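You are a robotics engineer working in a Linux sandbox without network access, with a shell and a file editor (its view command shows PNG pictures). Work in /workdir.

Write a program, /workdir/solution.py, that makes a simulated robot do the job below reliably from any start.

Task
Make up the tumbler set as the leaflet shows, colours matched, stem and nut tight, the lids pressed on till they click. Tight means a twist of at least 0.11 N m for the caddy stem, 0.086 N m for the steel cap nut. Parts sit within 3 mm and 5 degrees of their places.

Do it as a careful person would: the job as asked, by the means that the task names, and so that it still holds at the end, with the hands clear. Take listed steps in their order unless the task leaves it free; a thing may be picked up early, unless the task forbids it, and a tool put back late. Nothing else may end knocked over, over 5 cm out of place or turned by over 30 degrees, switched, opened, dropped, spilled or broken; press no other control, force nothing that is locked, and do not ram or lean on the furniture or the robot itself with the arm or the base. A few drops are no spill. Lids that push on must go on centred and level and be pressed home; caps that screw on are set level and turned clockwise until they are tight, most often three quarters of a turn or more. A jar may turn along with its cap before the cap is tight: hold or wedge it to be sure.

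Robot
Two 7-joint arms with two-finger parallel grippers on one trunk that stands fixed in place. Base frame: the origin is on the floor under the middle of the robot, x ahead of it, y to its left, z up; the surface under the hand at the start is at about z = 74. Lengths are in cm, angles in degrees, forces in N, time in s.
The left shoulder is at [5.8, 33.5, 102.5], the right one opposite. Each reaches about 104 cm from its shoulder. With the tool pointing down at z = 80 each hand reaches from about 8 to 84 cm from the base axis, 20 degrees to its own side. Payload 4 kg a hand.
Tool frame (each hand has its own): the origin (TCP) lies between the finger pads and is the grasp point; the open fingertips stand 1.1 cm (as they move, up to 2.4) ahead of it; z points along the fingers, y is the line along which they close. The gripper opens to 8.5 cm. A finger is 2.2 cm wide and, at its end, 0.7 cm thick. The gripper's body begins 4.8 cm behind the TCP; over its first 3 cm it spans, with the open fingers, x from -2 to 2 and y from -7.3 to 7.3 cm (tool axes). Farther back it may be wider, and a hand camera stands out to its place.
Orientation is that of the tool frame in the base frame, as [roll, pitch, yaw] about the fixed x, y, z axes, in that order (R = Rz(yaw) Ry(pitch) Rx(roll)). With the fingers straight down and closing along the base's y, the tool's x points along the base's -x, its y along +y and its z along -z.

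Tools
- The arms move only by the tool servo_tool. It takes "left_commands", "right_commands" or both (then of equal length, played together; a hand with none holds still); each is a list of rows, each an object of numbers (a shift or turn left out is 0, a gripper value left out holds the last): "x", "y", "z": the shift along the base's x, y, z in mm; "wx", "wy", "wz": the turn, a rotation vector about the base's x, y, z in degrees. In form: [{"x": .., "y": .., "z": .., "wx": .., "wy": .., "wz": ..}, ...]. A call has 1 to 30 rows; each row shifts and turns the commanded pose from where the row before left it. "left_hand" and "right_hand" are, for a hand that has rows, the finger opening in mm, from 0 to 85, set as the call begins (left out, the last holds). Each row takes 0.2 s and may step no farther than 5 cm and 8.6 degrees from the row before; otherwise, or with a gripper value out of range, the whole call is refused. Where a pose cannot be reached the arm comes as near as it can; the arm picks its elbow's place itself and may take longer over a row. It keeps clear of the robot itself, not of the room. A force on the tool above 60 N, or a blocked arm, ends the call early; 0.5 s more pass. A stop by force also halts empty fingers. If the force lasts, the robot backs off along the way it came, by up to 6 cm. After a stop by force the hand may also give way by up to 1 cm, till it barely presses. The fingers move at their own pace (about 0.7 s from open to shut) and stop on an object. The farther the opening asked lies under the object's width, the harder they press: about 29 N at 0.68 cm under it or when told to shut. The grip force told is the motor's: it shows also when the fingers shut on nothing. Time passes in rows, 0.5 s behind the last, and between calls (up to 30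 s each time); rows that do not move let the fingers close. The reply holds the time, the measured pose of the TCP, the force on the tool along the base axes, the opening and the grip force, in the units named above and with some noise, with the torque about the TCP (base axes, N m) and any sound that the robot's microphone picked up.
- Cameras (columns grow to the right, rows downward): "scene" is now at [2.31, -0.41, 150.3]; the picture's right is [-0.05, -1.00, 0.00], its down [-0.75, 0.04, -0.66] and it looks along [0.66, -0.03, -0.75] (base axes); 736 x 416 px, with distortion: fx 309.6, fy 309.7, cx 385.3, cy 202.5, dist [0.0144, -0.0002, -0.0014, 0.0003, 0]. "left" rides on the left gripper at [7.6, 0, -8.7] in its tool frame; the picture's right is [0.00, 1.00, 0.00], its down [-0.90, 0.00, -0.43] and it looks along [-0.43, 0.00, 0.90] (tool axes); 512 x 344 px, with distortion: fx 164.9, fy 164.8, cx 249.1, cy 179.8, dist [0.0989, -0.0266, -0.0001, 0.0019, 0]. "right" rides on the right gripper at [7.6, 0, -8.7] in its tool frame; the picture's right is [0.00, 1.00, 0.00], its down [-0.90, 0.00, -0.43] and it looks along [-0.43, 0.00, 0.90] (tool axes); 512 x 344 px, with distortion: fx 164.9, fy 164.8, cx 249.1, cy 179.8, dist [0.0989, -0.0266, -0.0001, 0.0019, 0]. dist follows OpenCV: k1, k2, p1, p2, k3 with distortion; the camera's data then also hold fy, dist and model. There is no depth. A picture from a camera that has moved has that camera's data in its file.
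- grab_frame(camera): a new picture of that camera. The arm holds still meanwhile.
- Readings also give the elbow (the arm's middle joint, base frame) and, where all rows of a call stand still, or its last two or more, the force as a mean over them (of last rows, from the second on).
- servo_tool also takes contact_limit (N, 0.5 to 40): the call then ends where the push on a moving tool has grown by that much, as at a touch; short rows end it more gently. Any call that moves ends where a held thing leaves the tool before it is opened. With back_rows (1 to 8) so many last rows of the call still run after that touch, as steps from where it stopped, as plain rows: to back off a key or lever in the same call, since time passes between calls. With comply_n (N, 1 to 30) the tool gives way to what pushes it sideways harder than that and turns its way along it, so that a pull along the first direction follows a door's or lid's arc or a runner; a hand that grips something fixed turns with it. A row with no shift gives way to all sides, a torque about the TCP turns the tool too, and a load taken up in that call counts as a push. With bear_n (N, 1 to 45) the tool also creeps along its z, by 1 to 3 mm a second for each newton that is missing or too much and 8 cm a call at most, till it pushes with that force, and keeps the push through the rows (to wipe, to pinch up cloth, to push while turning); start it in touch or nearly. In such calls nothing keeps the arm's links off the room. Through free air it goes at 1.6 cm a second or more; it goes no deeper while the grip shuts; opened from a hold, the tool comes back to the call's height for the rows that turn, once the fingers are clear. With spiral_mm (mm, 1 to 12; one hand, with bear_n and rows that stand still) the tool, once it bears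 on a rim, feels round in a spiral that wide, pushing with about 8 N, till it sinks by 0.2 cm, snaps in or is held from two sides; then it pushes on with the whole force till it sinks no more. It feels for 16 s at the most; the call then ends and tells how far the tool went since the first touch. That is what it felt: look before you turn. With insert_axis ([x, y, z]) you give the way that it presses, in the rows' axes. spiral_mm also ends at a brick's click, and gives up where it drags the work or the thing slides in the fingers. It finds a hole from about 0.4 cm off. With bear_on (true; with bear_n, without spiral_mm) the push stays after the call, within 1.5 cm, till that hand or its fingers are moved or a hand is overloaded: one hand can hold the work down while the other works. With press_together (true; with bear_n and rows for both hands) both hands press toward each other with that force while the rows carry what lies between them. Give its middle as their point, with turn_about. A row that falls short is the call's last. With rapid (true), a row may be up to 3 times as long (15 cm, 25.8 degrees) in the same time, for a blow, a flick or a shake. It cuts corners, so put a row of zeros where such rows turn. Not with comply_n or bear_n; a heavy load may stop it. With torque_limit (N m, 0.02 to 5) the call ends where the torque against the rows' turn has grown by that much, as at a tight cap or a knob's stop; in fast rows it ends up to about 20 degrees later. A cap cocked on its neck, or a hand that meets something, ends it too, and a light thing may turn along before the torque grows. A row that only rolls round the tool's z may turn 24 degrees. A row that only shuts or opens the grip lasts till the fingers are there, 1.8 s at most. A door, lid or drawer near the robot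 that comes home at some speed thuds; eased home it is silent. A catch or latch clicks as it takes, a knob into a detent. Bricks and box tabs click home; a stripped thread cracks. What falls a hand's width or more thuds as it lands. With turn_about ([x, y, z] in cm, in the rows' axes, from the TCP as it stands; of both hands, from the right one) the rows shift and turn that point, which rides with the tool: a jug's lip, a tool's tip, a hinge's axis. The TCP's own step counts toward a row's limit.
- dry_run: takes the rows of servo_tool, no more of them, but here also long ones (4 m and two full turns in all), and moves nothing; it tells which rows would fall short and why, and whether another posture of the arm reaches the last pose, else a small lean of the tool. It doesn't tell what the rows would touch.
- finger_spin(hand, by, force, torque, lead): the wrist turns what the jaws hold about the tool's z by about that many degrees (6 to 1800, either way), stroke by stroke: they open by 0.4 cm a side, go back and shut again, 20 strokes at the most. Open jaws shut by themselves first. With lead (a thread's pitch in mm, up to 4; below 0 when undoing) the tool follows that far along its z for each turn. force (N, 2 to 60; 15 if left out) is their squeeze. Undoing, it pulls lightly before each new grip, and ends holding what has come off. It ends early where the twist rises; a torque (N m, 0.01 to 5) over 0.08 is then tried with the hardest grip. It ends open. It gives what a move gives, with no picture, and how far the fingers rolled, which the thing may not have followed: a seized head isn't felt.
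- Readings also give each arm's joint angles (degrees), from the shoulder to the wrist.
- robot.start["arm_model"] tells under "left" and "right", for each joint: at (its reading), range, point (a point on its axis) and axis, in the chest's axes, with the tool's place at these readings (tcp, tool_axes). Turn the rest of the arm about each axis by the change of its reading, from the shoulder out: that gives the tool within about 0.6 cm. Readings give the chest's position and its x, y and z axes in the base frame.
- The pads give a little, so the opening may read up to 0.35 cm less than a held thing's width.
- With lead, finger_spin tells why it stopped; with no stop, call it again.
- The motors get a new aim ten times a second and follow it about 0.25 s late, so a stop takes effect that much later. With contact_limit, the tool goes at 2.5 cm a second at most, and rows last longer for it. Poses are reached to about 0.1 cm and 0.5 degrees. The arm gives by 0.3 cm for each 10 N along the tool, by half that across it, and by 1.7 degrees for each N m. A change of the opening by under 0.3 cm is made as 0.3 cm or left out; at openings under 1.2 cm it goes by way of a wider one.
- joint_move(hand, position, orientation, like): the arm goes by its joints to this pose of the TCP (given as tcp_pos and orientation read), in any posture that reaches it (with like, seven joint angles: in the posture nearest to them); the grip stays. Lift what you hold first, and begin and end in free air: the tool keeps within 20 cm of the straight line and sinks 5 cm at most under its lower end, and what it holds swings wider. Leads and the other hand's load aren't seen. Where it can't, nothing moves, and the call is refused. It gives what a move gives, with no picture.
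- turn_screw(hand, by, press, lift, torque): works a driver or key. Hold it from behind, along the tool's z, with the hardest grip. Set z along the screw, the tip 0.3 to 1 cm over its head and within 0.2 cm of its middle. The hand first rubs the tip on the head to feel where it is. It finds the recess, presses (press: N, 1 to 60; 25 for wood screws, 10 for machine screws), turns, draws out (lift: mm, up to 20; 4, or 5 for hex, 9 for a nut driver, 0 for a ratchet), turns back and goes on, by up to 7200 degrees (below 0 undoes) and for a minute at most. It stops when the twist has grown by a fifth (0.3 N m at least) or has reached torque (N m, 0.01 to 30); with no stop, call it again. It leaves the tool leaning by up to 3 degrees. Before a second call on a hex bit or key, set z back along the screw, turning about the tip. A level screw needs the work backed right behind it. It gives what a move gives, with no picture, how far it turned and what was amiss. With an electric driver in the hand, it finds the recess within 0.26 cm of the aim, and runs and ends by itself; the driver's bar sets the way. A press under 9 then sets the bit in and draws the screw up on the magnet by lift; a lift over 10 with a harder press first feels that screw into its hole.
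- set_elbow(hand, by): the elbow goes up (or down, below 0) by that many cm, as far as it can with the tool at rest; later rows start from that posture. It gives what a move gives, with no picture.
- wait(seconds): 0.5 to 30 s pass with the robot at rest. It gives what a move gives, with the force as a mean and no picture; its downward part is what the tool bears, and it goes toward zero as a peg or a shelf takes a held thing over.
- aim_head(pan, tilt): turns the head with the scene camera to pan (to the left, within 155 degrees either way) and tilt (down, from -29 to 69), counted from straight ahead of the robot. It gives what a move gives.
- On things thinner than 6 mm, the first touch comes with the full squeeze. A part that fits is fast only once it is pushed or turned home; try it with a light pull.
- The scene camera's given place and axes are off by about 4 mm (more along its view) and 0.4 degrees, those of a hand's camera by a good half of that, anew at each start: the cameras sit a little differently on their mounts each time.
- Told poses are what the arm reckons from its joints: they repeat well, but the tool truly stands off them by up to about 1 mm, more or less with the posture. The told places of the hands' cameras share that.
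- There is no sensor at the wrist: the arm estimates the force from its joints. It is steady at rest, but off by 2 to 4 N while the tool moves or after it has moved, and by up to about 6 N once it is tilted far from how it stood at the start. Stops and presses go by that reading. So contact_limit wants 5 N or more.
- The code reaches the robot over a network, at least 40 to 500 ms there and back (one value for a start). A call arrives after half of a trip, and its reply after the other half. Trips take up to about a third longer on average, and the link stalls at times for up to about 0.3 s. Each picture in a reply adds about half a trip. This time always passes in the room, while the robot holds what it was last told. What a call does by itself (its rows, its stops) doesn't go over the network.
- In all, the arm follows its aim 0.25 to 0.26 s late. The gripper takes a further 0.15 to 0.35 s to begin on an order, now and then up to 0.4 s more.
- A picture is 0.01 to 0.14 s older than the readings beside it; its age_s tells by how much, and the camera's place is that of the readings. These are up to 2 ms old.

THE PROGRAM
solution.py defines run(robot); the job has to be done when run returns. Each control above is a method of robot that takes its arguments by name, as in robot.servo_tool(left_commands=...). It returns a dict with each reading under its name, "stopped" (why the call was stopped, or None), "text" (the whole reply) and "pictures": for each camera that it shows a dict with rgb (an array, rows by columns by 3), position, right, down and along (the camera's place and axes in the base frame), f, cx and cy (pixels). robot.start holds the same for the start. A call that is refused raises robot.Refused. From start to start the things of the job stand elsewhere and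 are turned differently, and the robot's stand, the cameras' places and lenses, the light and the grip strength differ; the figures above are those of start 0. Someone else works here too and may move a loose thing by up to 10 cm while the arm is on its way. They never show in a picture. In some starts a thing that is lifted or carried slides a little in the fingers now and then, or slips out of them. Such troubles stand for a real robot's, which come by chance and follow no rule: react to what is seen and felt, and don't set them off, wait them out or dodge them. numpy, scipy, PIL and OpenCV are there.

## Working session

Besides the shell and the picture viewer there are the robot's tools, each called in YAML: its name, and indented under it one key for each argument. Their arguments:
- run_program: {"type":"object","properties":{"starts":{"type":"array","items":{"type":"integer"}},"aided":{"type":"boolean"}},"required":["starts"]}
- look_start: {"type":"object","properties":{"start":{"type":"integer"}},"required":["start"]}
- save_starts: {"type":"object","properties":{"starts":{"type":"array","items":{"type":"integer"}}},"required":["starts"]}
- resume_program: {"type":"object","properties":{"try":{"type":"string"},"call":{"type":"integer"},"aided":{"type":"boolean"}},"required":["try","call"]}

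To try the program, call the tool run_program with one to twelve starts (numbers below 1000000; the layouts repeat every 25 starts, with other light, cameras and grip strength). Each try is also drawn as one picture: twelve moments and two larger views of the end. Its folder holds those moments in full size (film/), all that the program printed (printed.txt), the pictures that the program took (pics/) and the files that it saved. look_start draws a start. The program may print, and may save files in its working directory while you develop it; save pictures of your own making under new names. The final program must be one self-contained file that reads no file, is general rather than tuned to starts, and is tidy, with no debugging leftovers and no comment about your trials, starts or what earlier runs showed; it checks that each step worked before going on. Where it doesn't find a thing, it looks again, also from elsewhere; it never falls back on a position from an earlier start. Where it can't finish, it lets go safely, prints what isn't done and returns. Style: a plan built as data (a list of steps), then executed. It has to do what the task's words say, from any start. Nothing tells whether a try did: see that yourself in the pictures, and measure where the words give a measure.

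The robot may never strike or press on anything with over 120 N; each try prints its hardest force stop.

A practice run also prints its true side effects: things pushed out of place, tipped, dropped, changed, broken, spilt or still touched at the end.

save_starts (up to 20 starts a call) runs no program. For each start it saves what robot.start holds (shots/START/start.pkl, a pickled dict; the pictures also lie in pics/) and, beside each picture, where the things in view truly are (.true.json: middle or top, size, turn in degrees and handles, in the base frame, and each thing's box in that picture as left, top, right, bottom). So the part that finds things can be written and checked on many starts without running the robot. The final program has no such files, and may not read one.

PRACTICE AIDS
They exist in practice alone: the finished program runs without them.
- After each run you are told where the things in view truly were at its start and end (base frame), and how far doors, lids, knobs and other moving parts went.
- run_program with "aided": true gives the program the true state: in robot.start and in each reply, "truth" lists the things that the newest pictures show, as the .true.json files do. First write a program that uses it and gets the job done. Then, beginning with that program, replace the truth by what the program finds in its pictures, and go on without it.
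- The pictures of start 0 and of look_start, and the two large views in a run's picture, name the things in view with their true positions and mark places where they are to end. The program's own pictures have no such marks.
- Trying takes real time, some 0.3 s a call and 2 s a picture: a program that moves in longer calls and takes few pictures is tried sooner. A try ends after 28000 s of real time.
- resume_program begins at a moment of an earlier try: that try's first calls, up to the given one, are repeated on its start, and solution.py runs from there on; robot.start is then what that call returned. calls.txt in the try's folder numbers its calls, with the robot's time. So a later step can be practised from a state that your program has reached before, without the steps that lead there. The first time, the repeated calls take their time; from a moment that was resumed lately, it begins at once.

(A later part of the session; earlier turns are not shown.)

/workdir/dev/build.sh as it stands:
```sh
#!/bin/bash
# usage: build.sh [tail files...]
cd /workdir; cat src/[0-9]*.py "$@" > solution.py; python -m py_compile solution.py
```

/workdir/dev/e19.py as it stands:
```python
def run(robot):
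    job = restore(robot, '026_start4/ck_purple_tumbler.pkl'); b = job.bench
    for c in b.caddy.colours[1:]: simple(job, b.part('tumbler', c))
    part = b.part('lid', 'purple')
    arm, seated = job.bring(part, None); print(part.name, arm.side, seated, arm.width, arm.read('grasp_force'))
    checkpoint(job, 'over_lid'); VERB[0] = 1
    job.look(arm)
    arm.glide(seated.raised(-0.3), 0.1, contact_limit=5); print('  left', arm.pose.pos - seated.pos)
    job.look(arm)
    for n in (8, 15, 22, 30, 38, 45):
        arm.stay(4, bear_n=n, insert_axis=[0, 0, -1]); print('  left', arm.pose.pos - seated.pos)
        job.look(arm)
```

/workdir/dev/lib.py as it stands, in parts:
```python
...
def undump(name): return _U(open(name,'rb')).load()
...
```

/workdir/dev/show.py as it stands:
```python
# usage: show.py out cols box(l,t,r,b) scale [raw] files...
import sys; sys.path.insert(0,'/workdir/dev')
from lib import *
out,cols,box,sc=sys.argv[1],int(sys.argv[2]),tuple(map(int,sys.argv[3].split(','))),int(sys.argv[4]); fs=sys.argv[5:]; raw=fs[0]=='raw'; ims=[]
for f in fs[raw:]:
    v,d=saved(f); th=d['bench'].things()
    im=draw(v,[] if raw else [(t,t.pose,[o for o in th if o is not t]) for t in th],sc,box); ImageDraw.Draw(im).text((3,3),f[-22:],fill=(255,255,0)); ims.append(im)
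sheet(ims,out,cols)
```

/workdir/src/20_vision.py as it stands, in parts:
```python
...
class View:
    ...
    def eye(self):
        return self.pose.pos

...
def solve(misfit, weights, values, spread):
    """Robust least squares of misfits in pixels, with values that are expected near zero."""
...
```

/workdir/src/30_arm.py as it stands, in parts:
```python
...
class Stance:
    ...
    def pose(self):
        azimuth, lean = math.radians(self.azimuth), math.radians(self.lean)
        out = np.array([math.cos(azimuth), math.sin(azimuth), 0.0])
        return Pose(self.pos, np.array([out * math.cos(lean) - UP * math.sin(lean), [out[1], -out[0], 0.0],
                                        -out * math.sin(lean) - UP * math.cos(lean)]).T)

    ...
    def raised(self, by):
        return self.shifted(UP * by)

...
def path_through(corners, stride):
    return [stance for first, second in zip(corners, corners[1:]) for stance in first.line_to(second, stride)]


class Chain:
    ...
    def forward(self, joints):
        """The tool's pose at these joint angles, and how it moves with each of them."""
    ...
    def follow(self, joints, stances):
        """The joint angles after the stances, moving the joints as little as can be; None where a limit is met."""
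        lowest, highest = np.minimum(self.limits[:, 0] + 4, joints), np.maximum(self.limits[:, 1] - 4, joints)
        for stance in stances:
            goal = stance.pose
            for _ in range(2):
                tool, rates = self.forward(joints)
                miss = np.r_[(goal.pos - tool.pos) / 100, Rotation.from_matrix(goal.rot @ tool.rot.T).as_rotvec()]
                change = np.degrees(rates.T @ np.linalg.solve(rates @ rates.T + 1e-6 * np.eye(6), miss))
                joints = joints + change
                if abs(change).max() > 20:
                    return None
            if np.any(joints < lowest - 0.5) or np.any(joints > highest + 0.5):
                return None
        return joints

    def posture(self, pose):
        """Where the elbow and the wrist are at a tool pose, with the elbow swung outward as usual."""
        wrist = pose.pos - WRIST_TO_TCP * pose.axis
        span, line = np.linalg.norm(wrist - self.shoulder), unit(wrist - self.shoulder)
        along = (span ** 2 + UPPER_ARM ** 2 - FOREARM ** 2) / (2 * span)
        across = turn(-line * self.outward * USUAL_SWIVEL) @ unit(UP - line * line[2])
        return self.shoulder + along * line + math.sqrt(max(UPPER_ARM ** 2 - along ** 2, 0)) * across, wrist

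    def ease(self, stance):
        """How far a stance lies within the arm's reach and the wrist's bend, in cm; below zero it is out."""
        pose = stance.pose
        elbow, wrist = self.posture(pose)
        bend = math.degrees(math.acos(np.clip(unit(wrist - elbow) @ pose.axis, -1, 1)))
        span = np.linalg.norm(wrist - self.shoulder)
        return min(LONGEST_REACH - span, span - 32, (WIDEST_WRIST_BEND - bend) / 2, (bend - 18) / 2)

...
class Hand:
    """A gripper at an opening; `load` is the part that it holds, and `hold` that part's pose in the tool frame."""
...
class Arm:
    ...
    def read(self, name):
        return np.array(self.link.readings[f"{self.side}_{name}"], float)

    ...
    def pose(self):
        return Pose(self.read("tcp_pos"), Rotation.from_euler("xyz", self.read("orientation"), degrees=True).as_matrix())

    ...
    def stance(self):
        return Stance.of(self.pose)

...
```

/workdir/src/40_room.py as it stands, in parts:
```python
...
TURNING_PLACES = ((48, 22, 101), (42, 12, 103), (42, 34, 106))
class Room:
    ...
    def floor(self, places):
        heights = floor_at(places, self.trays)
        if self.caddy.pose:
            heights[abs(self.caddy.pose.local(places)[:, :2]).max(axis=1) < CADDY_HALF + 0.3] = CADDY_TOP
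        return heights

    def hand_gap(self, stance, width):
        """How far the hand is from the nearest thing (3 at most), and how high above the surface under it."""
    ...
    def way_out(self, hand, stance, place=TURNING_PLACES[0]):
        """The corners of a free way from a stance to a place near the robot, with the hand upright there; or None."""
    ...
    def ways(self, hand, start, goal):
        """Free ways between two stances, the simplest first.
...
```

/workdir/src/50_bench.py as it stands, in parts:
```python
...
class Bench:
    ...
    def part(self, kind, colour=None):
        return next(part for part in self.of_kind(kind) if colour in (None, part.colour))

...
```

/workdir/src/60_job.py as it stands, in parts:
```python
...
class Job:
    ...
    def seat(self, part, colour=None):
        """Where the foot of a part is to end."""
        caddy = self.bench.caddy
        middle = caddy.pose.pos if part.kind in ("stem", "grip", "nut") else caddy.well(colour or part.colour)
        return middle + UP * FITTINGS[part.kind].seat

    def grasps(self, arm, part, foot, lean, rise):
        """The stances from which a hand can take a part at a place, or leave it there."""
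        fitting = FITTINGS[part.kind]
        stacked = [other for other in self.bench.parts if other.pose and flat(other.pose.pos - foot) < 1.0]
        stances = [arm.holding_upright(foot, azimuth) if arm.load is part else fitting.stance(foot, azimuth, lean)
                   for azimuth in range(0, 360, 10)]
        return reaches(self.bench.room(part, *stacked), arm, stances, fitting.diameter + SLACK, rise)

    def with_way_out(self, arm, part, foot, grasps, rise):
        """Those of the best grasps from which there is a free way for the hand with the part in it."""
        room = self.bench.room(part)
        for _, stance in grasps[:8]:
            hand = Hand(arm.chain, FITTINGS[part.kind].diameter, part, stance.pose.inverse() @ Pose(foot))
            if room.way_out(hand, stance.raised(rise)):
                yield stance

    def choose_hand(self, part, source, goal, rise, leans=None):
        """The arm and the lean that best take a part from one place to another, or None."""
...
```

resume_program:
  try: "026_start4"
  call: 522

```text
start 4: the program crashed; ended at 1022 s after 26 calls; force stops 0; side effects: none; picture: runs/027_start4/film.png
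truly, at the start (base frame, cm): tumbler caddy middle [67.6, 0.0, 75.6], turned -90.0 degrees; teal silicone boot middle [66.7, 38.4, 75.9], turned 71.0 degrees; teal tumbler middle [68.4, 25.5, 79.3], turned -90.0 degrees; steel straw middle [74.1, -17.6, 81.7], turned -94.0 degrees; orange silicone boot middle [53.4, 33.5, 75.9], turned -90.0 degrees; orange tumbler middle [76.1, 25.5, 79.3], turned -90.0 degrees; steel straw middle [73.7, -22.8, 81.7], turned -94.0 degrees; green silicone boot middle [60.9, 22.5, 75.9], turned -90.0 degrees; green tumbler middle [55.1, 40.6, 79.3], turned 6.0 degrees; steel straw middle [73.4, -28.0, 81.7], turned -94.0 degrees; purple silicone boot middle [53.5, 24.8, 75.9], turned 165.0 degrees; purple tumbler middle [74.9, 34.6, 79.3], turned 20.0 degrees; steel straw middle [73.0, -33.1, 81.7], turned -94.0 degrees; round caddy grip middle [57.5, -38.8, 75.5], turned 134.0 degrees; teal tumbler lid middle [65.7, -30.0, 75.4], turned 153.0 degrees; orange tumbler lid middle [61.0, -18.1, 75.4], turned -94.0 degrees
truly, at the end (base frame, cm): tumbler caddy middle [57.5, 0.6, 75.6], turned -95.0 degrees; teal silicone boot middle [53.5, 5.4, 76.5], turned -10.0 degrees; teal tumbler middle [68.4, 25.5, 79.3], turned -90.0 degrees; steel straw middle [74.1, -17.6, 81.7], turned -94.0 degrees; orange silicone boot middle [52.6, -3.4, 76.5], turned -92.0 degrees; orange tumbler middle [76.1, 25.5, 79.3], turned -90.0 degrees; steel straw middle [73.7, -22.8, 81.7], turned -94.0 degrees; green silicone boot middle [61.5, -4.1, 76.5], turned 7.0 degrees; green tumbler middle [61.5, -4.1, 80.3], turned 69.0 degrees; steel straw middle [73.4, -28.0, 81.7], turned -94.0 degrees; purple silicone boot middle [62.3, 4.6, 76.5], turned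 63.0 degrees; purple tumbler middle [62.3, 4.6, 80.3], turned -110.0 degrees; steel straw middle [73.0, -33.1, 81.7], turned -94.0 degrees; round caddy grip middle [57.5, 0.7, 92.0], turned -138.0 degrees; teal tumbler lid middle [65.7, -30.0, 75.4], turned 153.0 degrees; orange tumbler lid middle [61.0, -18.1, 75.4], turned -94.0 degrees
load green tumbler 0.7 93 [-0.02 -0.03 -0.  ] 0.07
load green tumbler 0.67 91 [ 0.04  0.03 -0.02] 0.28
green tumbler left Stance(pos=array([61.47, -4.42, 84.51]), azimuth=-100.0, lean=9.777274620256534) 4.12 27.6
CHECKPOINT over_green_tumbler call 543
544 1017.5 servo l {'contact_limit': 6} [61.52, -4.46, 84.93] F [2.0, -1.5, 2.1] T [0.14, 0.29, 0.06] w 4.12 27.2 stopped in row 15 (left hand): the force on the tool changed by as much as was asked
  left [ 0.05 -0.04  0.42]
  check green tumbler [-0.01  0.02  0.09] 0.2 0.88 90
CHECKPOINT green_tumbler call 547
Traceback (most recent call last):
  File "solution.py", line 1540, in run
    for c in b.caddy.colours[1:]: simple(job, b.part('tumbler', c))
                                  ~~~~~~^^^^^^^^^^^^^^^^^^^^^^^^^^^
  File "solution.py", line 1529, in simple
    arm, seated = job.bring(part, colour); print(part.name, arm.side, seated, arm.width, arm.read('grasp_force'))
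                  ~~~~~~~~~^^^^^^^^^^^^^^
  File "solution.py", line 1380, in bring
    self.pick(arm, part, lean)
    ~~~~~~~~~^^^^^^^^^^^^^^^^^
  File "solution.py", line 1313, in pick
    stance = self.go_over(arm, part, part.pose.pos, lean, 4.0)
  File "solution.py", line 1308, in go_over
    return self.go(arm, self.with_way_out(arm, part, foot, self.grasps(arm, part, foot, lean, rise), rise), rise)
           ~~~~~~~^^^^^^^^^^^^^^^^^^^^^^^^^^^^^^^^^^^^^^^^^^^^^^^^^^^^^^^^^^^^^^^^^^^^^^^^^^^^^^^^^^^^^^^^^^^^^^^
  File "solution.py", line 1141, in go
    raise Trouble(f"the {arm.side} hand finds no free way")
<run_path>.Trouble: the left hand finds no free way
```

```bash
cd /workdir && cat dev/fake.py dev/t_plan.py dev/plan_all.sh && cat > /tmp/d1.py <<'E'
import sys; sys.path.insert(0,'/workdir/dev')
from lib import *
job=undump('runs/027_start4/ck_green_tumbler.pkl'); b=job.bench; arm=job.arms[0]; part=b.part('tumbler','orange')
print(arm.stance, arm.read('joint angles'), arm.chain.ease(arm.stance), arm.width)
a,lean=job.choose_hand(part,part.pose.pos,job.seat(part),3.4); print(a.side,lean)
room=b.room(); hand=Hand(arm.chain,8.5)
print('gap',room.hand_gap(arm.stance,8.5),room.hand_gap(arm.stance,6.0))
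print('out',[room.way_out(hand,arm.stance,p) is not None for p in TURNING_PLACES])
for s in job.with_way_out(arm,part,part.pose.pos,job.grasps(arm,part,part.pose.pos,lean,4.0),4.0):
    print(s, room.hand_gap(s.raised(4),8.5), [len(w) for w in room.ways(hand,arm.stance,s.raised(4))])
E
python /tmp/d1.py
```

```text
"""Kinematic stand-in for planner tests (dev only)."""
import sys; sys.path.insert(0,'/workdir/dev')
from lib import *
class Refused(Exception): pass
class Fake:
    Refused=Refused
    def __init__(s,n):
        s.start=pickle.load(open(f'/workdir/shots/{n}/start.pkl','rb')); s.clock=0; s.calls=0
        s.C={h:Chain(s.start,h) for h in ('left','right')}; s.q={h:np.array(s.start[h+'_joint angles']) for h in s.C}
        s.aim={h:s.C[h].forward(s.q[h])[0] for h in s.C}; s.w={h:8.5 for h in s.C}
    def elbow(s,h,q):
        C=s.C[h]; link=Pose(np.zeros(3))
        for p,r in list(zip(C.points,turn(C.axes*(q-C.rest)[:,None])))[:3]: link=link@Pose(p-r@p,r)
        return link.place(C.points[3])
    def reply(s):
        r=dict(stopped=None,text='',clock=s.clock); s.calls+=1
        for h in s.C:
            t=s.C[h].forward(s.q[h])[0]
            r.update({h+'_tcp_pos':t.pos,h+'_orientation':Rotation.from_matrix(t.rot).as_euler('xyz',degrees=True),h+'_joint angles':s.q[h],h+'_width':s.w[h],h+'_elbow':s.elbow(h,s.q[h]),h+'_force':np.zeros(3)})
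        return r
    def ik(s,h,g):
        C=s.C[h]; q=s.q[h]
        for _ in range(3):
            t,J=C.forward(q); m=np.r_[(g.pos-t.pos)/100,Rotation.from_matrix(g.rot@t.rot.T).as_rotvec()]
            q=q+np.degrees(J.T@np.linalg.solve(J@J.T+1e-5*np.eye(6),m))
        if np.any(q<C.limits[:,0]-.5) or np.any(q>C.limits[:,1]+.5): print('   FAKE: limit',h,q.round())
        s.q[h]=q
    def servo_tool(s,**k):
        for h in s.C:
            if h+'_hand' in k: s.w[h]=k[h+'_hand']/10
            for r in k.get(h+'_commands',[]):
                d=np.array([r.get(a,0) for a in 'xyz'])/10; w=np.array([r.get('w'+a,0) for a in 'xyz'])
                if np.linalg.norm(d)>5 or np.linalg.norm(w)>8.6: raise Refused(f'row too long {d} {w}')
                s.aim[h]=Pose(s.aim[h].pos+d,turn(w)@s.aim[h].rot); s.clock+=.2
                if d.any() or w.any(): s.ik(h,s.aim[h])
        s.clock+=.9; return s.reply()
    def set_elbow(s,hand,by):
        C=s.C[hand]; goal=s.elbow(hand,s.q[hand])[2]+by
        for _ in range(80):
            q=s.q[hand]; n=np.linalg.svd(C.forward(q)[1])[2][-1]*2; z=s.elbow(hand,q)[2]
            c=min((q+n,q-n),key=lambda x:abs(s.elbow(hand,x)[2]-goal))
            if abs(s.elbow(hand,c)[2]-goal)>=abs(z-goal) or np.any(c<C.limits[:,0]) or np.any(c>C.limits[:,1]): break
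            s.q[hand]=c; s.ik(hand,s.aim[hand])
        s.clock+=2; return s.reply()
    def grab_frame(s,camera): return dict(pictures={camera:s.scene})
    def joint_move(s,hand,position,orientation,like):
        s.q[hand]=np.array(like,float); s.aim[hand]=Pose(np.array(position),Rotation.from_euler('xyz',orientation,degrees=True).as_matrix()); s.ik(hand,s.aim[hand]); s.ik(hand,s.aim[hand]); return s.reply()
import sys; sys.path.insert(0,'/workdir/dev')
from fake import *
class J(Job):
    def look(s,arm):
        if arm.load: arm.load.pose=arm.pose@arm.hold
    def measure_caddy(s,*a): return True
    def put_down(s,arm,foot,rise=2.0,fitted=False):
        part=arm.load; lean=round(arm.stance.lean)
        arm.glide(arm.stance.raised(4))
        st=s.go_over(arm,part,foot,lean,rise); arm.glide(st); arm.jaws(FITTINGS[part.kind].diameter+SLACK)
        part.pose=Pose(foot); part.fitted=fitted; arm.load=None; arm.glide(st.raised(4)); s.log+=f' {part.colour[0]}{part.kind[0]}:{arm.side[0]}{lean}/{st.azimuth%360:.0f}'
Bench.sighted=lambda *a:True
def measure_(v,t,p,*a,**k): return Fit(p,1,99)
for n in map(int,sys.argv[1:]):
    t0=time.time(); f=Fake(n); f.scene=pic(f'/workdir/runs/005_start{n}/x_scene.pkl'); job=J(f); job.log=''; job.survey(); b=job.bench
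    b.part('nut').pose=spot(handview(f'/workdir/runs/005_start{n}/x_r0.pkl'),b.part('nut'),list(b.trays.values()),b.things())[0]
    import lib; m=lib.measure; lib.measure=measure_
    try:
        for arm in job.arms[::-1]:
            inward = unit((arm.chain.shoulder - b.caddy.pose.pos) * [1, 1, 0])
            for height, swing, lean in CALIBRATION_VIEWS:
                job.go(arm, [Stance(b.caddy.pose.pos + back * inward + UP * height, 180 + arm.chain.outward * swing, lean) for back in (2, 5, 8, 11)])
            if arm.side=='right': job.draw_caddy_near()
        order=[(b.part(k),None) for k in ('stem','grip','nut')]+[(b.part(k,c),c) for k in ('boot','tumbler','lid') for c in COLOURS]+list(zip(b.of_kind('straw'),COLOURS))
        for part,c in order:
            try:
                goal=job.seat(part,c); rise=FITTINGS[part.kind].depth+1.2
                ch=job.choose_hand(part,part.pose.pos,goal,rise)
                if ch is None and part.kind=='straw': raise Trouble('no hand')
                if ch is None: job.hand_over(part,goal,rise); job.log+='*'; ch=job.choose_hand(part,part.pose.pos,goal,rise)
                job.pick(ch[0],part,ch[1]); job.put_down(ch[0],goal,rise,True)
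            except Trouble as e:
                job.log+=f' [{part.name} {c}: {e}]'; part.pose=Pose(goal)
                for a in job.arms: a.load=None
    except Trouble as e: job.log+=f' [{e}]'
    lib.measure=m
    print(n,job.log,f'calls {f.calls} clock {f.clock:.0f} cpu {time.time()-t0:.0f}')
cd /workdir; export OMP_NUM_THREADS=1 OPENBLAS_NUM_THREADS=1
(timeout 560 python dev/t_plan.py 4 2 1 3 5 6 > /tmp/a.txt 2>&1 &  timeout 560 python dev/t_plan.py 7 8 9 10 11 12 > /tmp/b.txt 2>&1; wait); cat /tmp/a.txt /tmp/b.txt | cut -c1-700
Stance(pos=array([61.48, -4.47, 87.94]), azimuth=-100.3, lean=9.700000000000001) [ 28.9  69.1 -46.8  29.   50.4  96.3  51.1] 2.059842434192902 6.09
left 18
gap (np.float64(0.7168539640697904), np.float64(10.467956651952022)) (np.float64(0.6179475912662848), np.float64(9.702096938733519))
out [True, True, True]
Stance(pos=array([75.93, 25.26, 83.54]), azimuth=190, lean=18) (np.float64(3.0), np.float64(11.549399165522672)) [2, 2, 2]
Stance(pos=array([75.93, 25.3 , 83.54]), azimuth=180, lean=18) (np.float64(3.0), np.float64(11.549399165522672)) [2, 2, 2]
Stance(pos=array([75.94, 25.22, 83.54]), azimuth=200, lean=18) (np.float64(3.0), np.float64(11.549399165522672)) [2, 2, 2]
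Stance(pos=array([75.96, 25.18, 83.54]), azimuth=210, lean=18) (np.float64(3.0), np.float64(11.549399165522672)) [2, 2, 2]
Stance(pos=array([75.93, 25.35, 83.54]), azimuth=170, lean=18) (np.float64(3.0), np.float64(11.549399165522672)) [2, 2, 2]
Stance(pos=array([75.99, 25.14, 83.54]), azimuth=220, lean=18) (np.float64(3.0), np.float64(11.549399165522672)) [2, 2, 2]
Stance(pos=array([76.02, 25.11, 83.54]), azimuth=230, lean=18) (np.float64(2.87408990683405), np.float64(11.549399165522672)) [2, 2, 2]
Stance(pos=array([76.05, 25.09, 83.54]), azimuth=240, lean=18) (np.float64(2.4077638004202493), np.float64(11.549399165522672)) [2, 2, 2]
```

```bash
cd /workdir && cat >> /tmp/d1.py <<'E'
print(arm.chain.limits.T, arm.read('elbow'), arm.chain.posture(arm.pose)[0])
s=next(job.with_way_out(arm,part,part.pose.pos,job.grasps(arm,part,part.pose.pos,lean,4.0),4.0))
for way in room.ways(hand,arm.stance,s.raised(4)):
    print(way[0])
    j=arm.read('joint angles')
    for st in path_through(way[0],3.5):
        j2=arm.chain.follow(j,[st]); print('  ',st.pos,round(arm.chain.ease(st),1),j2)
        if j2 is None: break
        j=j2
    break
E
python /tmp/d1.py | tail -n +13; tail -4 runs/027_start4/calls.txt
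```

```text
[[-175. -126. -175.    2. -175. -117. -175.]
 [ 175.  126.  175.  145.  175.  117.  175.]] [ 40.6   14.71 118.  ] [ 40.85  14.88 118.78]
[Stance(pos=array([61.48, -4.47, 87.94]), azimuth=-100.3, lean=9.700000000000001), Stance(pos=array([61.48, -4.47, 94.94]), azimuth=-100.3, lean=9.700000000000001), Stance(pos=array([61.48, -4.47, 94.94]), azimuth=-100.3, lean=9.700000000000001), Stance(pos=array([ 48.,  22., 101.]), azimuth=-100.3, lean=0.0)]
   [61.48 -4.47 91.44] 1.2 [ 30.75  68.07 -46.59  23.16  50.46 101.09  54.  ]
   [61.48 -4.47 94.94] 0.1 [ 33.78  68.21 -45.7   13.7   51.24 107.16  58.67]
   [61.48 -4.47 94.94] 0.1 [ 33.84  68.26 -45.67  13.52  51.26 107.22  58.76]
   [59.98 -1.53 95.61] 2.9 None
545 1018.7 s servo_tool
546 1020.2 s servo_tool
547 1020.4 s grab_frame
548 1022.3 s servo_tool
```

```bash
cd /workdir && python - <<'E'
p='src/30_arm.py'; s=open(p).read()
old=s[s.index("        for stance in stances:\n            goal = stance.pose\n            for _ in range(2):"):s.index("    def posture(self, pose):")]
new='''        for stance in stances:
            goal = stance.pose
            for _ in range(5):
                tool, rates = self.forward(joints)
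                miss = np.r_[(goal.pos - tool.pos) / 100, Rotation.from_matrix(goal.rot @ tool.rot.T).as_rotvec()]
                change = np.degrees(rates.T @ np.linalg.solve(rates @ rates.T + 1e-6 * np.eye(6), miss))
                joints = joints + change * min(1.0, 8 / max(abs(change).max(), 1e-9))
                if abs(change).max() < 2:
                    break
            if abs(change).max() > 4 or np.any(joints < lowest - 0.5) or np.any(joints > highest + 0.5):
                return None
        return joints

'''
s=s.replace(old,new); open(p,'w').write(s)
E
python /tmp/d1.py | tail -n +14 | head -16
sed -i "s#026_start4/ck_purple_tumbler#027_start4/ck_green_tumbler#; s/colours\[1:\]/colours[2:]/" dev/e19.py; bash dev/build.sh dev/tail_exp.py dev/ex.py dev/e19.py
```

```text
 [ 175.  126.  175.  145.  175.  117.  175.]] [ 40.6   14.71 118.  ] [ 40.85  14.88 118.78]
[Stance(pos=array([61.48, -4.47, 87.94]), azimuth=-100.3, lean=9.700000000000001), Stance(pos=array([61.48, -4.47, 94.94]), azimuth=-100.3, lean=9.700000000000001), Stance(pos=array([61.48, -4.47, 94.94]), azimuth=-100.3, lean=9.700000000000001), Stance(pos=array([ 48.,  22., 101.]), azimuth=-100.3, lean=0.0)]
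   [61.48 -4.47 91.44] 1.2 [ 30.75  68.07 -46.59  23.16  50.46 101.09  54.  ]
   [61.48 -4.47 94.94] 0.1 [ 33.84  68.26 -45.67  13.52  51.26 107.22  58.76]
   [61.48 -4.47 94.94] 0.1 [ 33.84  68.26 -45.67  13.52  51.26 107.22  58.76]
   [59.98 -1.53 95.61] 2.9 [ 24.98  61.   -48.97  34.1   48.16 100.04  51.08]
   [58.48  1.41 96.29] 5.6 [ 18.46  56.22 -51.25  46.25  45.99  95.58  47.85]
   [56.99  4.35 96.96] 8.2 [ 12.49  52.19 -53.34  55.65  44.05  91.98  46.27]
   [55.49  7.29 97.63] 10.0 [  6.64  48.59 -55.42  63.38  42.17  88.92  45.85]
   [53.99 10.24 98.31] 11.1 [  0.71  45.26 -57.57  70.    40.27  86.24  46.31]
   [52.49 13.18 98.98] 12.1 [ -5.45  42.15 -59.84  75.73  38.31  83.89  47.58]
   [51.   16.12 99.65] 12.8 [-11.93  39.24 -62.27  80.7   36.26  81.88  49.64]
   [ 49.5   19.06 100.33] 13.4 [-18.82  36.54 -64.9   84.98  34.12  80.21  52.44]
   [ 48.  22. 101.] 13.9 [-26.18  34.08 -67.75  88.61  31.9   78.92  55.96]
```

resume_program:
  try: "027_start4"
  call: 547

```text
start 4: the program crashed; ended at 1025 s after 2 calls; force stops 0; side effects: tb cup green on the floor; picture: runs/028_start4/film.png
truly, at the start (base frame, cm): tumbler caddy middle [67.6, 0.0, 75.6], turned -90.0 degrees; teal silicone boot middle [66.7, 38.4, 75.9], turned 71.0 degrees; teal tumbler middle [68.4, 25.5, 79.3], turned -90.0 degrees; steel straw middle [74.1, -17.6, 81.7], turned -94.0 degrees; orange silicone boot middle [53.4, 33.5, 75.9], turned -90.0 degrees; orange tumbler middle [76.1, 25.5, 79.3], turned -90.0 degrees; steel straw middle [73.7, -22.8, 81.7], turned -94.0 degrees; green silicone boot middle [60.9, 22.5, 75.9], turned -90.0 degrees; green tumbler middle [55.1, 40.6, 79.3], turned 6.0 degrees; steel straw middle [73.4, -28.0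, 81.7], turned -94.0 degrees; purple silicone boot middle [53.5, 24.8, 75.9], turned 165.0 degrees; purple tumbler middle [74.9, 34.6, 79.3], turned 20.0 degrees; steel straw middle [73.0, -33.1, 81.7], turned -94.0 degrees; round caddy grip middle [57.5, -38.8, 75.5], turned 134.0 degrees; teal tumbler lid middle [65.7, -30.0, 75.4], turned 153.0 degrees; orange tumbler lid middle [61.0, -18.1, 75.4], turned -94.0 degrees
truly, at the end (base frame, cm): tumbler caddy middle [57.5, 0.6, 75.6], turned -95.0 degrees; teal silicone boot middle [53.5, 5.4, 76.5], turned -10.0 degrees; teal tumbler middle [68.4, 25.6, 79.3], turned -90.0 degrees; steel straw middle [74.1, -17.6, 81.7], turned -94.0 degrees; orange silicone boot middle [52.7, -3.4, 76.5], turned -92.0 degrees; orange tumbler middle [76.1, 25.5, 79.3], turned -90.0 degrees; steel straw middle [73.7, -22.8, 81.7], turned -94.0 degrees; green silicone boot middle [61.5, -4.2, 76.5], turned 7.0 degrees; green tumbler middle [-28.8, 20.9, 2.1], turned -156.0 degrees; steel straw middle [73.4, -28.0, 81.7], turned -94.0 degrees; purple silicone boot middle [62.3, 4.6, 76.5], turned 63.0 degrees; purple tumbler middle [62.3, 4.6, 80.3], turned -110.0 degrees; steel straw middle [73.0, -33.1, 81.7], turned -94.0 degrees; round caddy grip middle [57.5, 0.7, 92.0], turned -138.0 degrees; teal tumbler lid middle [65.7, -30.0, 75.4], turned 153.0 degrees; orange tumbler lid middle [61.0, -18.1, 75.4], turned -94.0 degrees
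549 1024.7 servo l {} [57.85, -1.43, 110.11] F [0.6, -1.8, 2.3] T [0.27, 0.08, -0.08] w 8.53 0.0 left hand out of reach, approached as far as the arm can: row 2 (row 2: joint 6 at its end (1 is at the shoulder); short by 1.6 cm and 0.0 degrees)
Traceback (most recent call last):
  File "solution.py", line 1540, in run
    for c in b.caddy.colours[2:]: simple(job, b.part('tumbler', c))
                                  ~~~~~~^^^^^^^^^^^^^^^^^^^^^^^^^^^
  File "solution.py", line 1529, in simple
    arm, seated = job.bring(part, colour); print(part.name, arm.side, seated, arm.width, arm.read('grasp_force'))
                  ~~~~~~~~~^^^^^^^^^^^^^^
  File "solution.py", line 1380, in bring
    self.pick(arm, part, lean)
    ~~~~~~~~~^^^^^^^^^^^^^^^^^
  File "solution.py", line 1313, in pick
    stance = self.go_over(arm, part, part.pose.pos, lean, 4.0)
  File "solution.py", line 1308, in go_over
    return self.go(arm, self.with_way_out(arm, part, foot, self.grasps(arm, part, foot, lean, rise), rise), rise)
           ~~~~~~~^^^^^^^^^^^^^^^^^^^^^^^^^^^^^^^^^^^^^^^^^^^^^^^^^^^^^^^^^^^^^^^^^^^^^^^^^^^^^^^^^^^^^^^^^^^^^^^
  File "solution.py", line 1139, in go
    if arm.chain.ease(stance.raised(rise)) > 0 and travel(room, arm, stance.raised(rise), then=[stance]):
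                                                   ~~~~~~^^^^^^^^^^^^^^^^^^^^^^^^^^^^^^^^^^^^^^^^^^^^^^^
  File "solution.py", line 1003, in travel
    arm.sweep(legs[0])
    ~~~~~~~~~^^^^^^^^^
  File "solution.py", line 836, in sweep
    raise Trouble(f"the {self.side} hand did not get through: {stopped or 'out of reach'}")
<run_path>.Trouble: the left hand did not get through: out of reach
```

```bash
cd /workdir && ls runs/028_start4/film; tail -3 runs/028_start4/calls.txt; cat >> /tmp/d1.py <<'E'
print('----')
for way in room.ways(hand,arm.stance,s.raised(4)):
    j=arm.chain.follow(arm.read('joint angles'),path_through(way[0],3.5)); print(way[0][-1].pos,j, way[1][0].azimuth-way[0][-1].azimuth)
E
python /tmp/d1.py | tail -n 4; grep -o "set_elbow.*" runs/028_start4/calls.txt | tail -1
```

```text
00_965s.png
01_965s.png
02_965s.png
03_1018s.png
04_1018s.png
05_1018s.png
06_1018s.png
07_1018s.png
08_1018s.png
09_1025s.png
10_1025s.png
11_1025s.png
547 1021.2 s grab_frame
548 1022.9 s servo_tool
549 1024.7 s servo_tool
----
[ 48.  22. 101.] [-26.18  34.08 -67.75  88.61  31.9   78.92  55.96] -69.7
[ 42.  12. 103.] [-13.    30.38 -68.55  89.18  28.55  80.06  42.42] -69.7
[ 42.  34. 106.] [-57.63  23.85 -79.42  94.37  23.68  81.74  75.87] -69.7
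set_elbow
```

View /workdir/runs/028_start4/film.png

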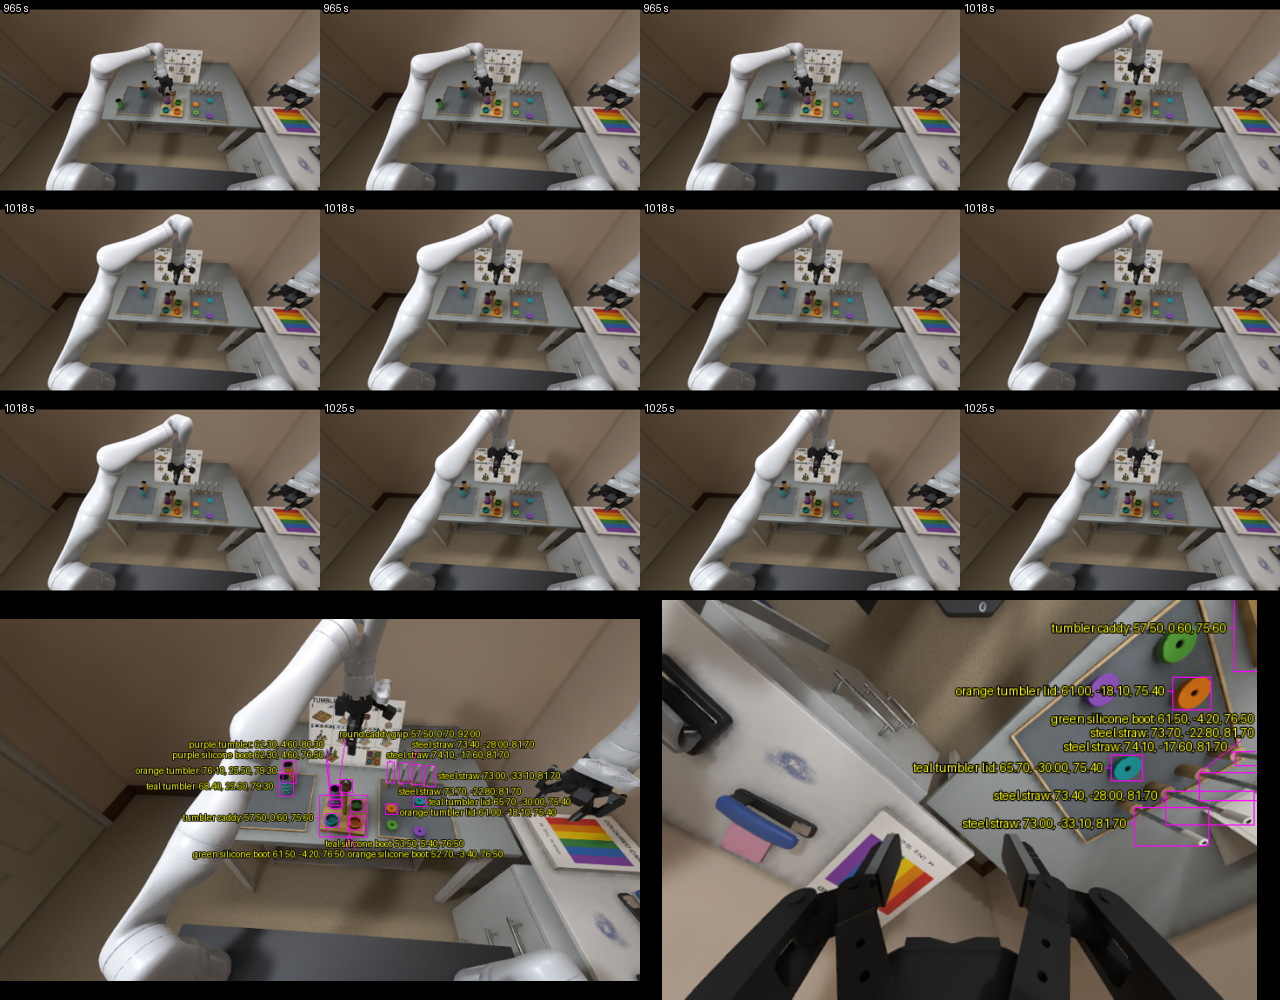

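```bash
cd /workdir && paste <(sed -n '518,549p' runs/027_start4/calls.txt) <(sed -n '518,549p' runs/028_start4/calls.txt); ls runs/028_start4/ runs/028_start4/pics runs/027_start4/pics
```

```text
518 958.3 s servo_tool	518 958.3 s servo_tool
519 962.3 s servo_tool	519 962.3 s servo_tool
520 963.6 s servo_tool	520 963.6 s servo_tool
521 965.1 s servo_tool	521 965.1 s servo_tool
522 965.3 s grab_frame	522 965.3 s grab_frame
523 967.2 s servo_tool	523 967.2 s servo_tool
524 970.1 s servo_tool	524 970.1 s servo_tool
525 982.1 s joint_move	525 982.1 s joint_move
526 984.6 s servo_tool	526 984.6 s servo_tool
527 986.1 s servo_tool	527 986.1 s servo_tool
528 986.3 s grab_frame	528 986.3 s grab_frame
529 987.9 s servo_tool	529 987.9 s servo_tool
530 990.0 s servo_tool	530 990.0 s servo_tool
531 991.5 s servo_tool	531 991.5 s servo_tool
532 993.3 s servo_tool	532 993.3 s servo_tool
533 993.5 s grab_frame	533 993.5 s grab_frame
534 995.1 s servo_tool	534 995.1 s servo_tool
535 996.8 s servo_tool	535 996.8 s servo_tool
536 998.3 s set_elbow	536 998.3 s set_elbow
537 1001.1 s servo_tool	537 1001.7 s servo_tool
538 1005.4 s joint_move	538 1006.0 s joint_move
539 1009.0 s servo_tool	539 1008.4 s servo_tool
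540 1010.5 s servo_tool	540 1010.6 s servo_tool
541 1010.7 s grab_frame	541 1010.8 s grab_frame
542 1012.3 s servo_tool	542 1012.4 s servo_tool
543 1013.8 s servo_tool	543 1013.9 s servo_tool
544 1017.5 s servo_tool	544 1017.8 s servo_tool
545 1018.7 s servo_tool	545 1019.5 s servo_tool
546 1020.2 s servo_tool	546 1021.0 s servo_tool
547 1020.4 s grab_frame	547 1021.2 s grab_frame
548 1022.3 s servo_tool	548 1022.9 s servo_tool
	549 1024.7 s servo_tool
runs/027_start4/pics:
588_left.json
588_left.png
594_left.json
594_left.png
599_left.json
599_left.png
607_left.json
607_left.png
614_left.json
614_left.png

runs/028_start4/:
calls.txt
film
film.png
pics
printed.txt
solution.py

runs/028_start4/pics:
616_left.json
616_left.png
```

resume_program:
  try: "027_start4"
  call: 546

```text
start 4: the program ran to its end; ended at 1174 s after 86 calls; force stops 0; side effects: tb cup purple is still touched; tb lid purple is still touched; picture: runs/029_start4/film.png
truly, at the start (base frame, cm): tumbler caddy middle [67.6, 0.0, 75.6], turned -90.0 degrees; teal silicone boot middle [66.7, 38.4, 75.9], turned 71.0 degrees; teal tumbler middle [68.4, 25.5, 79.3], turned -90.0 degrees; steel straw middle [74.1, -17.6, 81.7], turned -94.0 degrees; orange silicone boot middle [53.4, 33.5, 75.9], turned -90.0 degrees; orange tumbler middle [76.1, 25.5, 79.3], turned -90.0 degrees; steel straw middle [73.7, -22.8, 81.7], turned -94.0 degrees; green silicone boot middle [60.9, 22.5, 75.9], turned -90.0 degrees; green tumbler middle [55.1, 40.6, 79.3], turned 6.0 degrees; steel straw middle [73.4, -28.0, 81.7], turned -94.0 degrees; purple silicone boot middle [53.5, 24.8, 75.9], turned 165.0 degrees; purple tumbler middle [74.9, 34.6, 79.3], turned 20.0 degrees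; steel straw middle [73.0, -33.1, 81.7], turned -94.0 degrees; round caddy grip middle [57.5, -38.8, 75.5], turned 134.0 degrees; teal tumbler lid middle [65.7, -30.0, 75.4], turned 153.0 degrees; orange tumbler lid middle [61.0, -18.1, 75.4], turned -94.0 degrees
truly, at the end (base frame, cm): tumbler caddy middle [57.5, 0.6, 75.6], turned -95.0 degrees; teal silicone boot middle [53.5, 5.3, 76.5], turned -9.0 degrees; teal tumbler middle [53.4, 5.3, 80.3], turned -120.0 degrees; steel straw middle [74.1, -17.6, 81.7], turned -94.0 degrees; orange silicone boot middle [52.6, -3.4, 76.5], turned -92.0 degrees; orange tumbler middle [52.6, -3.5, 80.3], turned -70.0 degrees; steel straw middle [73.7, -22.8, 81.7], turned -94.0 degrees; green silicone boot middle [61.5, -4.2, 76.5], turned 8.0 degrees; green tumbler middle [61.5, -4.1, 80.3], turned 76.0 degrees; steel straw middle [73.4, -28.0, 81.7], turned -94.0 degrees; purple silicone boot middle [62.4, 4.6, 76.4], turned 61.0 degrees; purple tumbler middle [62.4, 4.5, 80.2], turned -114.0 degrees; steel straw middle [73.0, -33.1, 81.7], turned -94.0 degrees; round caddy grip middle [57.5, 0.7, 92.0], turned -138.0 degrees; teal tumbler lid middle [65.7, -30.0, 75.4], turned 153.0 degrees; orange tumbler lid middle [61.0, -18.1, 75.4], turned -94.0 degrees
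89 [ 0.08 -0.02 -0.  ] 0.6
orange tumbler left Stance(pos=array([52.4 , -3.66, 84.51]), azimuth=-150.0, lean=17.64862536225368) 4.12 28.7
CHECKPOINT over_orange_tumbler call 567
568 1063.9 servo l {'contact_limit': 6} [52.42, -3.72, 84.45] F [-0.2, -1.5, 2.3] T [0.13, 0.25, 0.04] w 4.12 28.9 stopped in row 16 (left hand): the force on the tool changed by as much as was asked
  left [ 0.02 -0.06 -0.06]
  check orange tumbler [-0.04 -0.09  0.02] 0.4 0.83 88
CHECKPOINT orange_tumbler call 571
load teal tumbler 0.82 93 [ 0.03 -0.01 -0.  ] 0.04
load teal tumbler 0.86 93 [ 0.07  0.03 -0.03] 0.26
teal tumbler left Stance(pos=array([53.3 ,  5.41, 84.61]), azimuth=150.0, lean=18.112349273388364) 4.21 28.6
CHECKPOINT over_teal_tumbler call 590
591 1100.8 servo l {'contact_limit': 6} [53.31, 5.37, 84.57] F [-0.6, -2.2, 1.9] T [0.38, 0.21, 0.03] w 4.21 28.9 stopped in row 16 (left hand): the force on the tool changed by as much as was asked
  left [ 0.01 -0.04 -0.04]
  check teal tumbler [-0.03 -0.03 -0.04] 0.2 0.85 88
CHECKPOINT teal_tumbler call 594
load purple lid 0.73 71 [ 0.01 -0.02  0.  ] 0.04
load purple lid 0.68 71 [-0.01 -0.    0.02] 0.5
purple lid left Stance(pos=array([62.62,  4.87, 87.47]), azimuth=50.0, lean=14.65898881672014) 4.35 28.5
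CHECKPOINT over_lid call 618
620 1162.6 servo l {'contact_limit': 5} [62.66, 4.9, 87.59] F [0.9, -0.8, 3.0] T [0.13, -0.05, -0.08] w 4.35 28.8 stopped in row 13 (left hand): the force on the tool changed by as much as was asked
  left [0.04 0.03 0.12]
622 1164.4 servo l {'bear_n': 8, 'insert_axis': [0, 0, -1]} [62.69, 4.9, 87.53] F [0.6, -0.8, 7.0] T [0.04, 0.05, -0.11] w 4.35 28.6 
  left [0.07 0.03 0.06]
624 1166.2 servo l {'bear_n': 15, 'insert_axis': [0, 0, -1]} [62.77, 4.87, 87.42] F [-0.5, -0.3, 14.5] T [0.15, 0.08, -0.04] w 4.35 28.6 
  left [ 0.15  0.   -0.05]
626 1168.0 servo l {'bear_n': 22, 'insert_axis': [0, 0, -1]} [62.81, 4.78, 87.38] F [-1.1, 0.2, 21.0] T [0.19, -0.01, -0.04] w 4.35 28.3 
  left [ 0.19 -0.09 -0.09]
628 1169.8 servo l {'bear_n': 30, 'insert_axis': [0, 0, -1]} [62.8, 4.81, 86.36] F [-2.3, -0.4, 18.7] T [0.13, -0.14, -0.09] w 4.32 27.6 
  left [ 0.18 -0.06 -1.11]
630 1171.6 servo l {'bear_n': 38, 'insert_axis': [0, 0, -1]} [62.74, 4.85, 84.15] F [-1.5, 0.2, 18.6] T [0.27, 0.16, -0.03] w 4.21 25.5 
  left [ 0.12 -0.02 -3.32]
632 1173.3 servo l {'bear_n': 45, 'insert_axis': [0, 0, -1]} [62.83, 4.87, 83.11] F [-5.8, 1.9, 36.1] T [0.5, 0.28, 0.01] w 4.21 26.5 heard: snap
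  left [ 0.21  0.   -4.36]
```

```bash
cd /workdir && ls runs/029_start4/*.pkl | tail -12 | tr '\n' ' '; python dev/show.py dev/m.png 3 180,130,330,330 3 raw runs/029_start4/v{619,621,627,629,631,633}.pkl
```

```text
runs/029_start4/v594.pkl runs/029_start4/v601.pkl runs/029_start4/v608.pkl runs/029_start4/v615.pkl runs/029_start4/v619.pkl runs/029_start4/v621.pkl runs/029_start4/v623.pkl runs/029_start4/v625.pkl runs/029_start4/v627.pkl runs/029_start4/v629.pkl runs/029_start4/v631.pkl runs/029_start4/v633.pkl 
```

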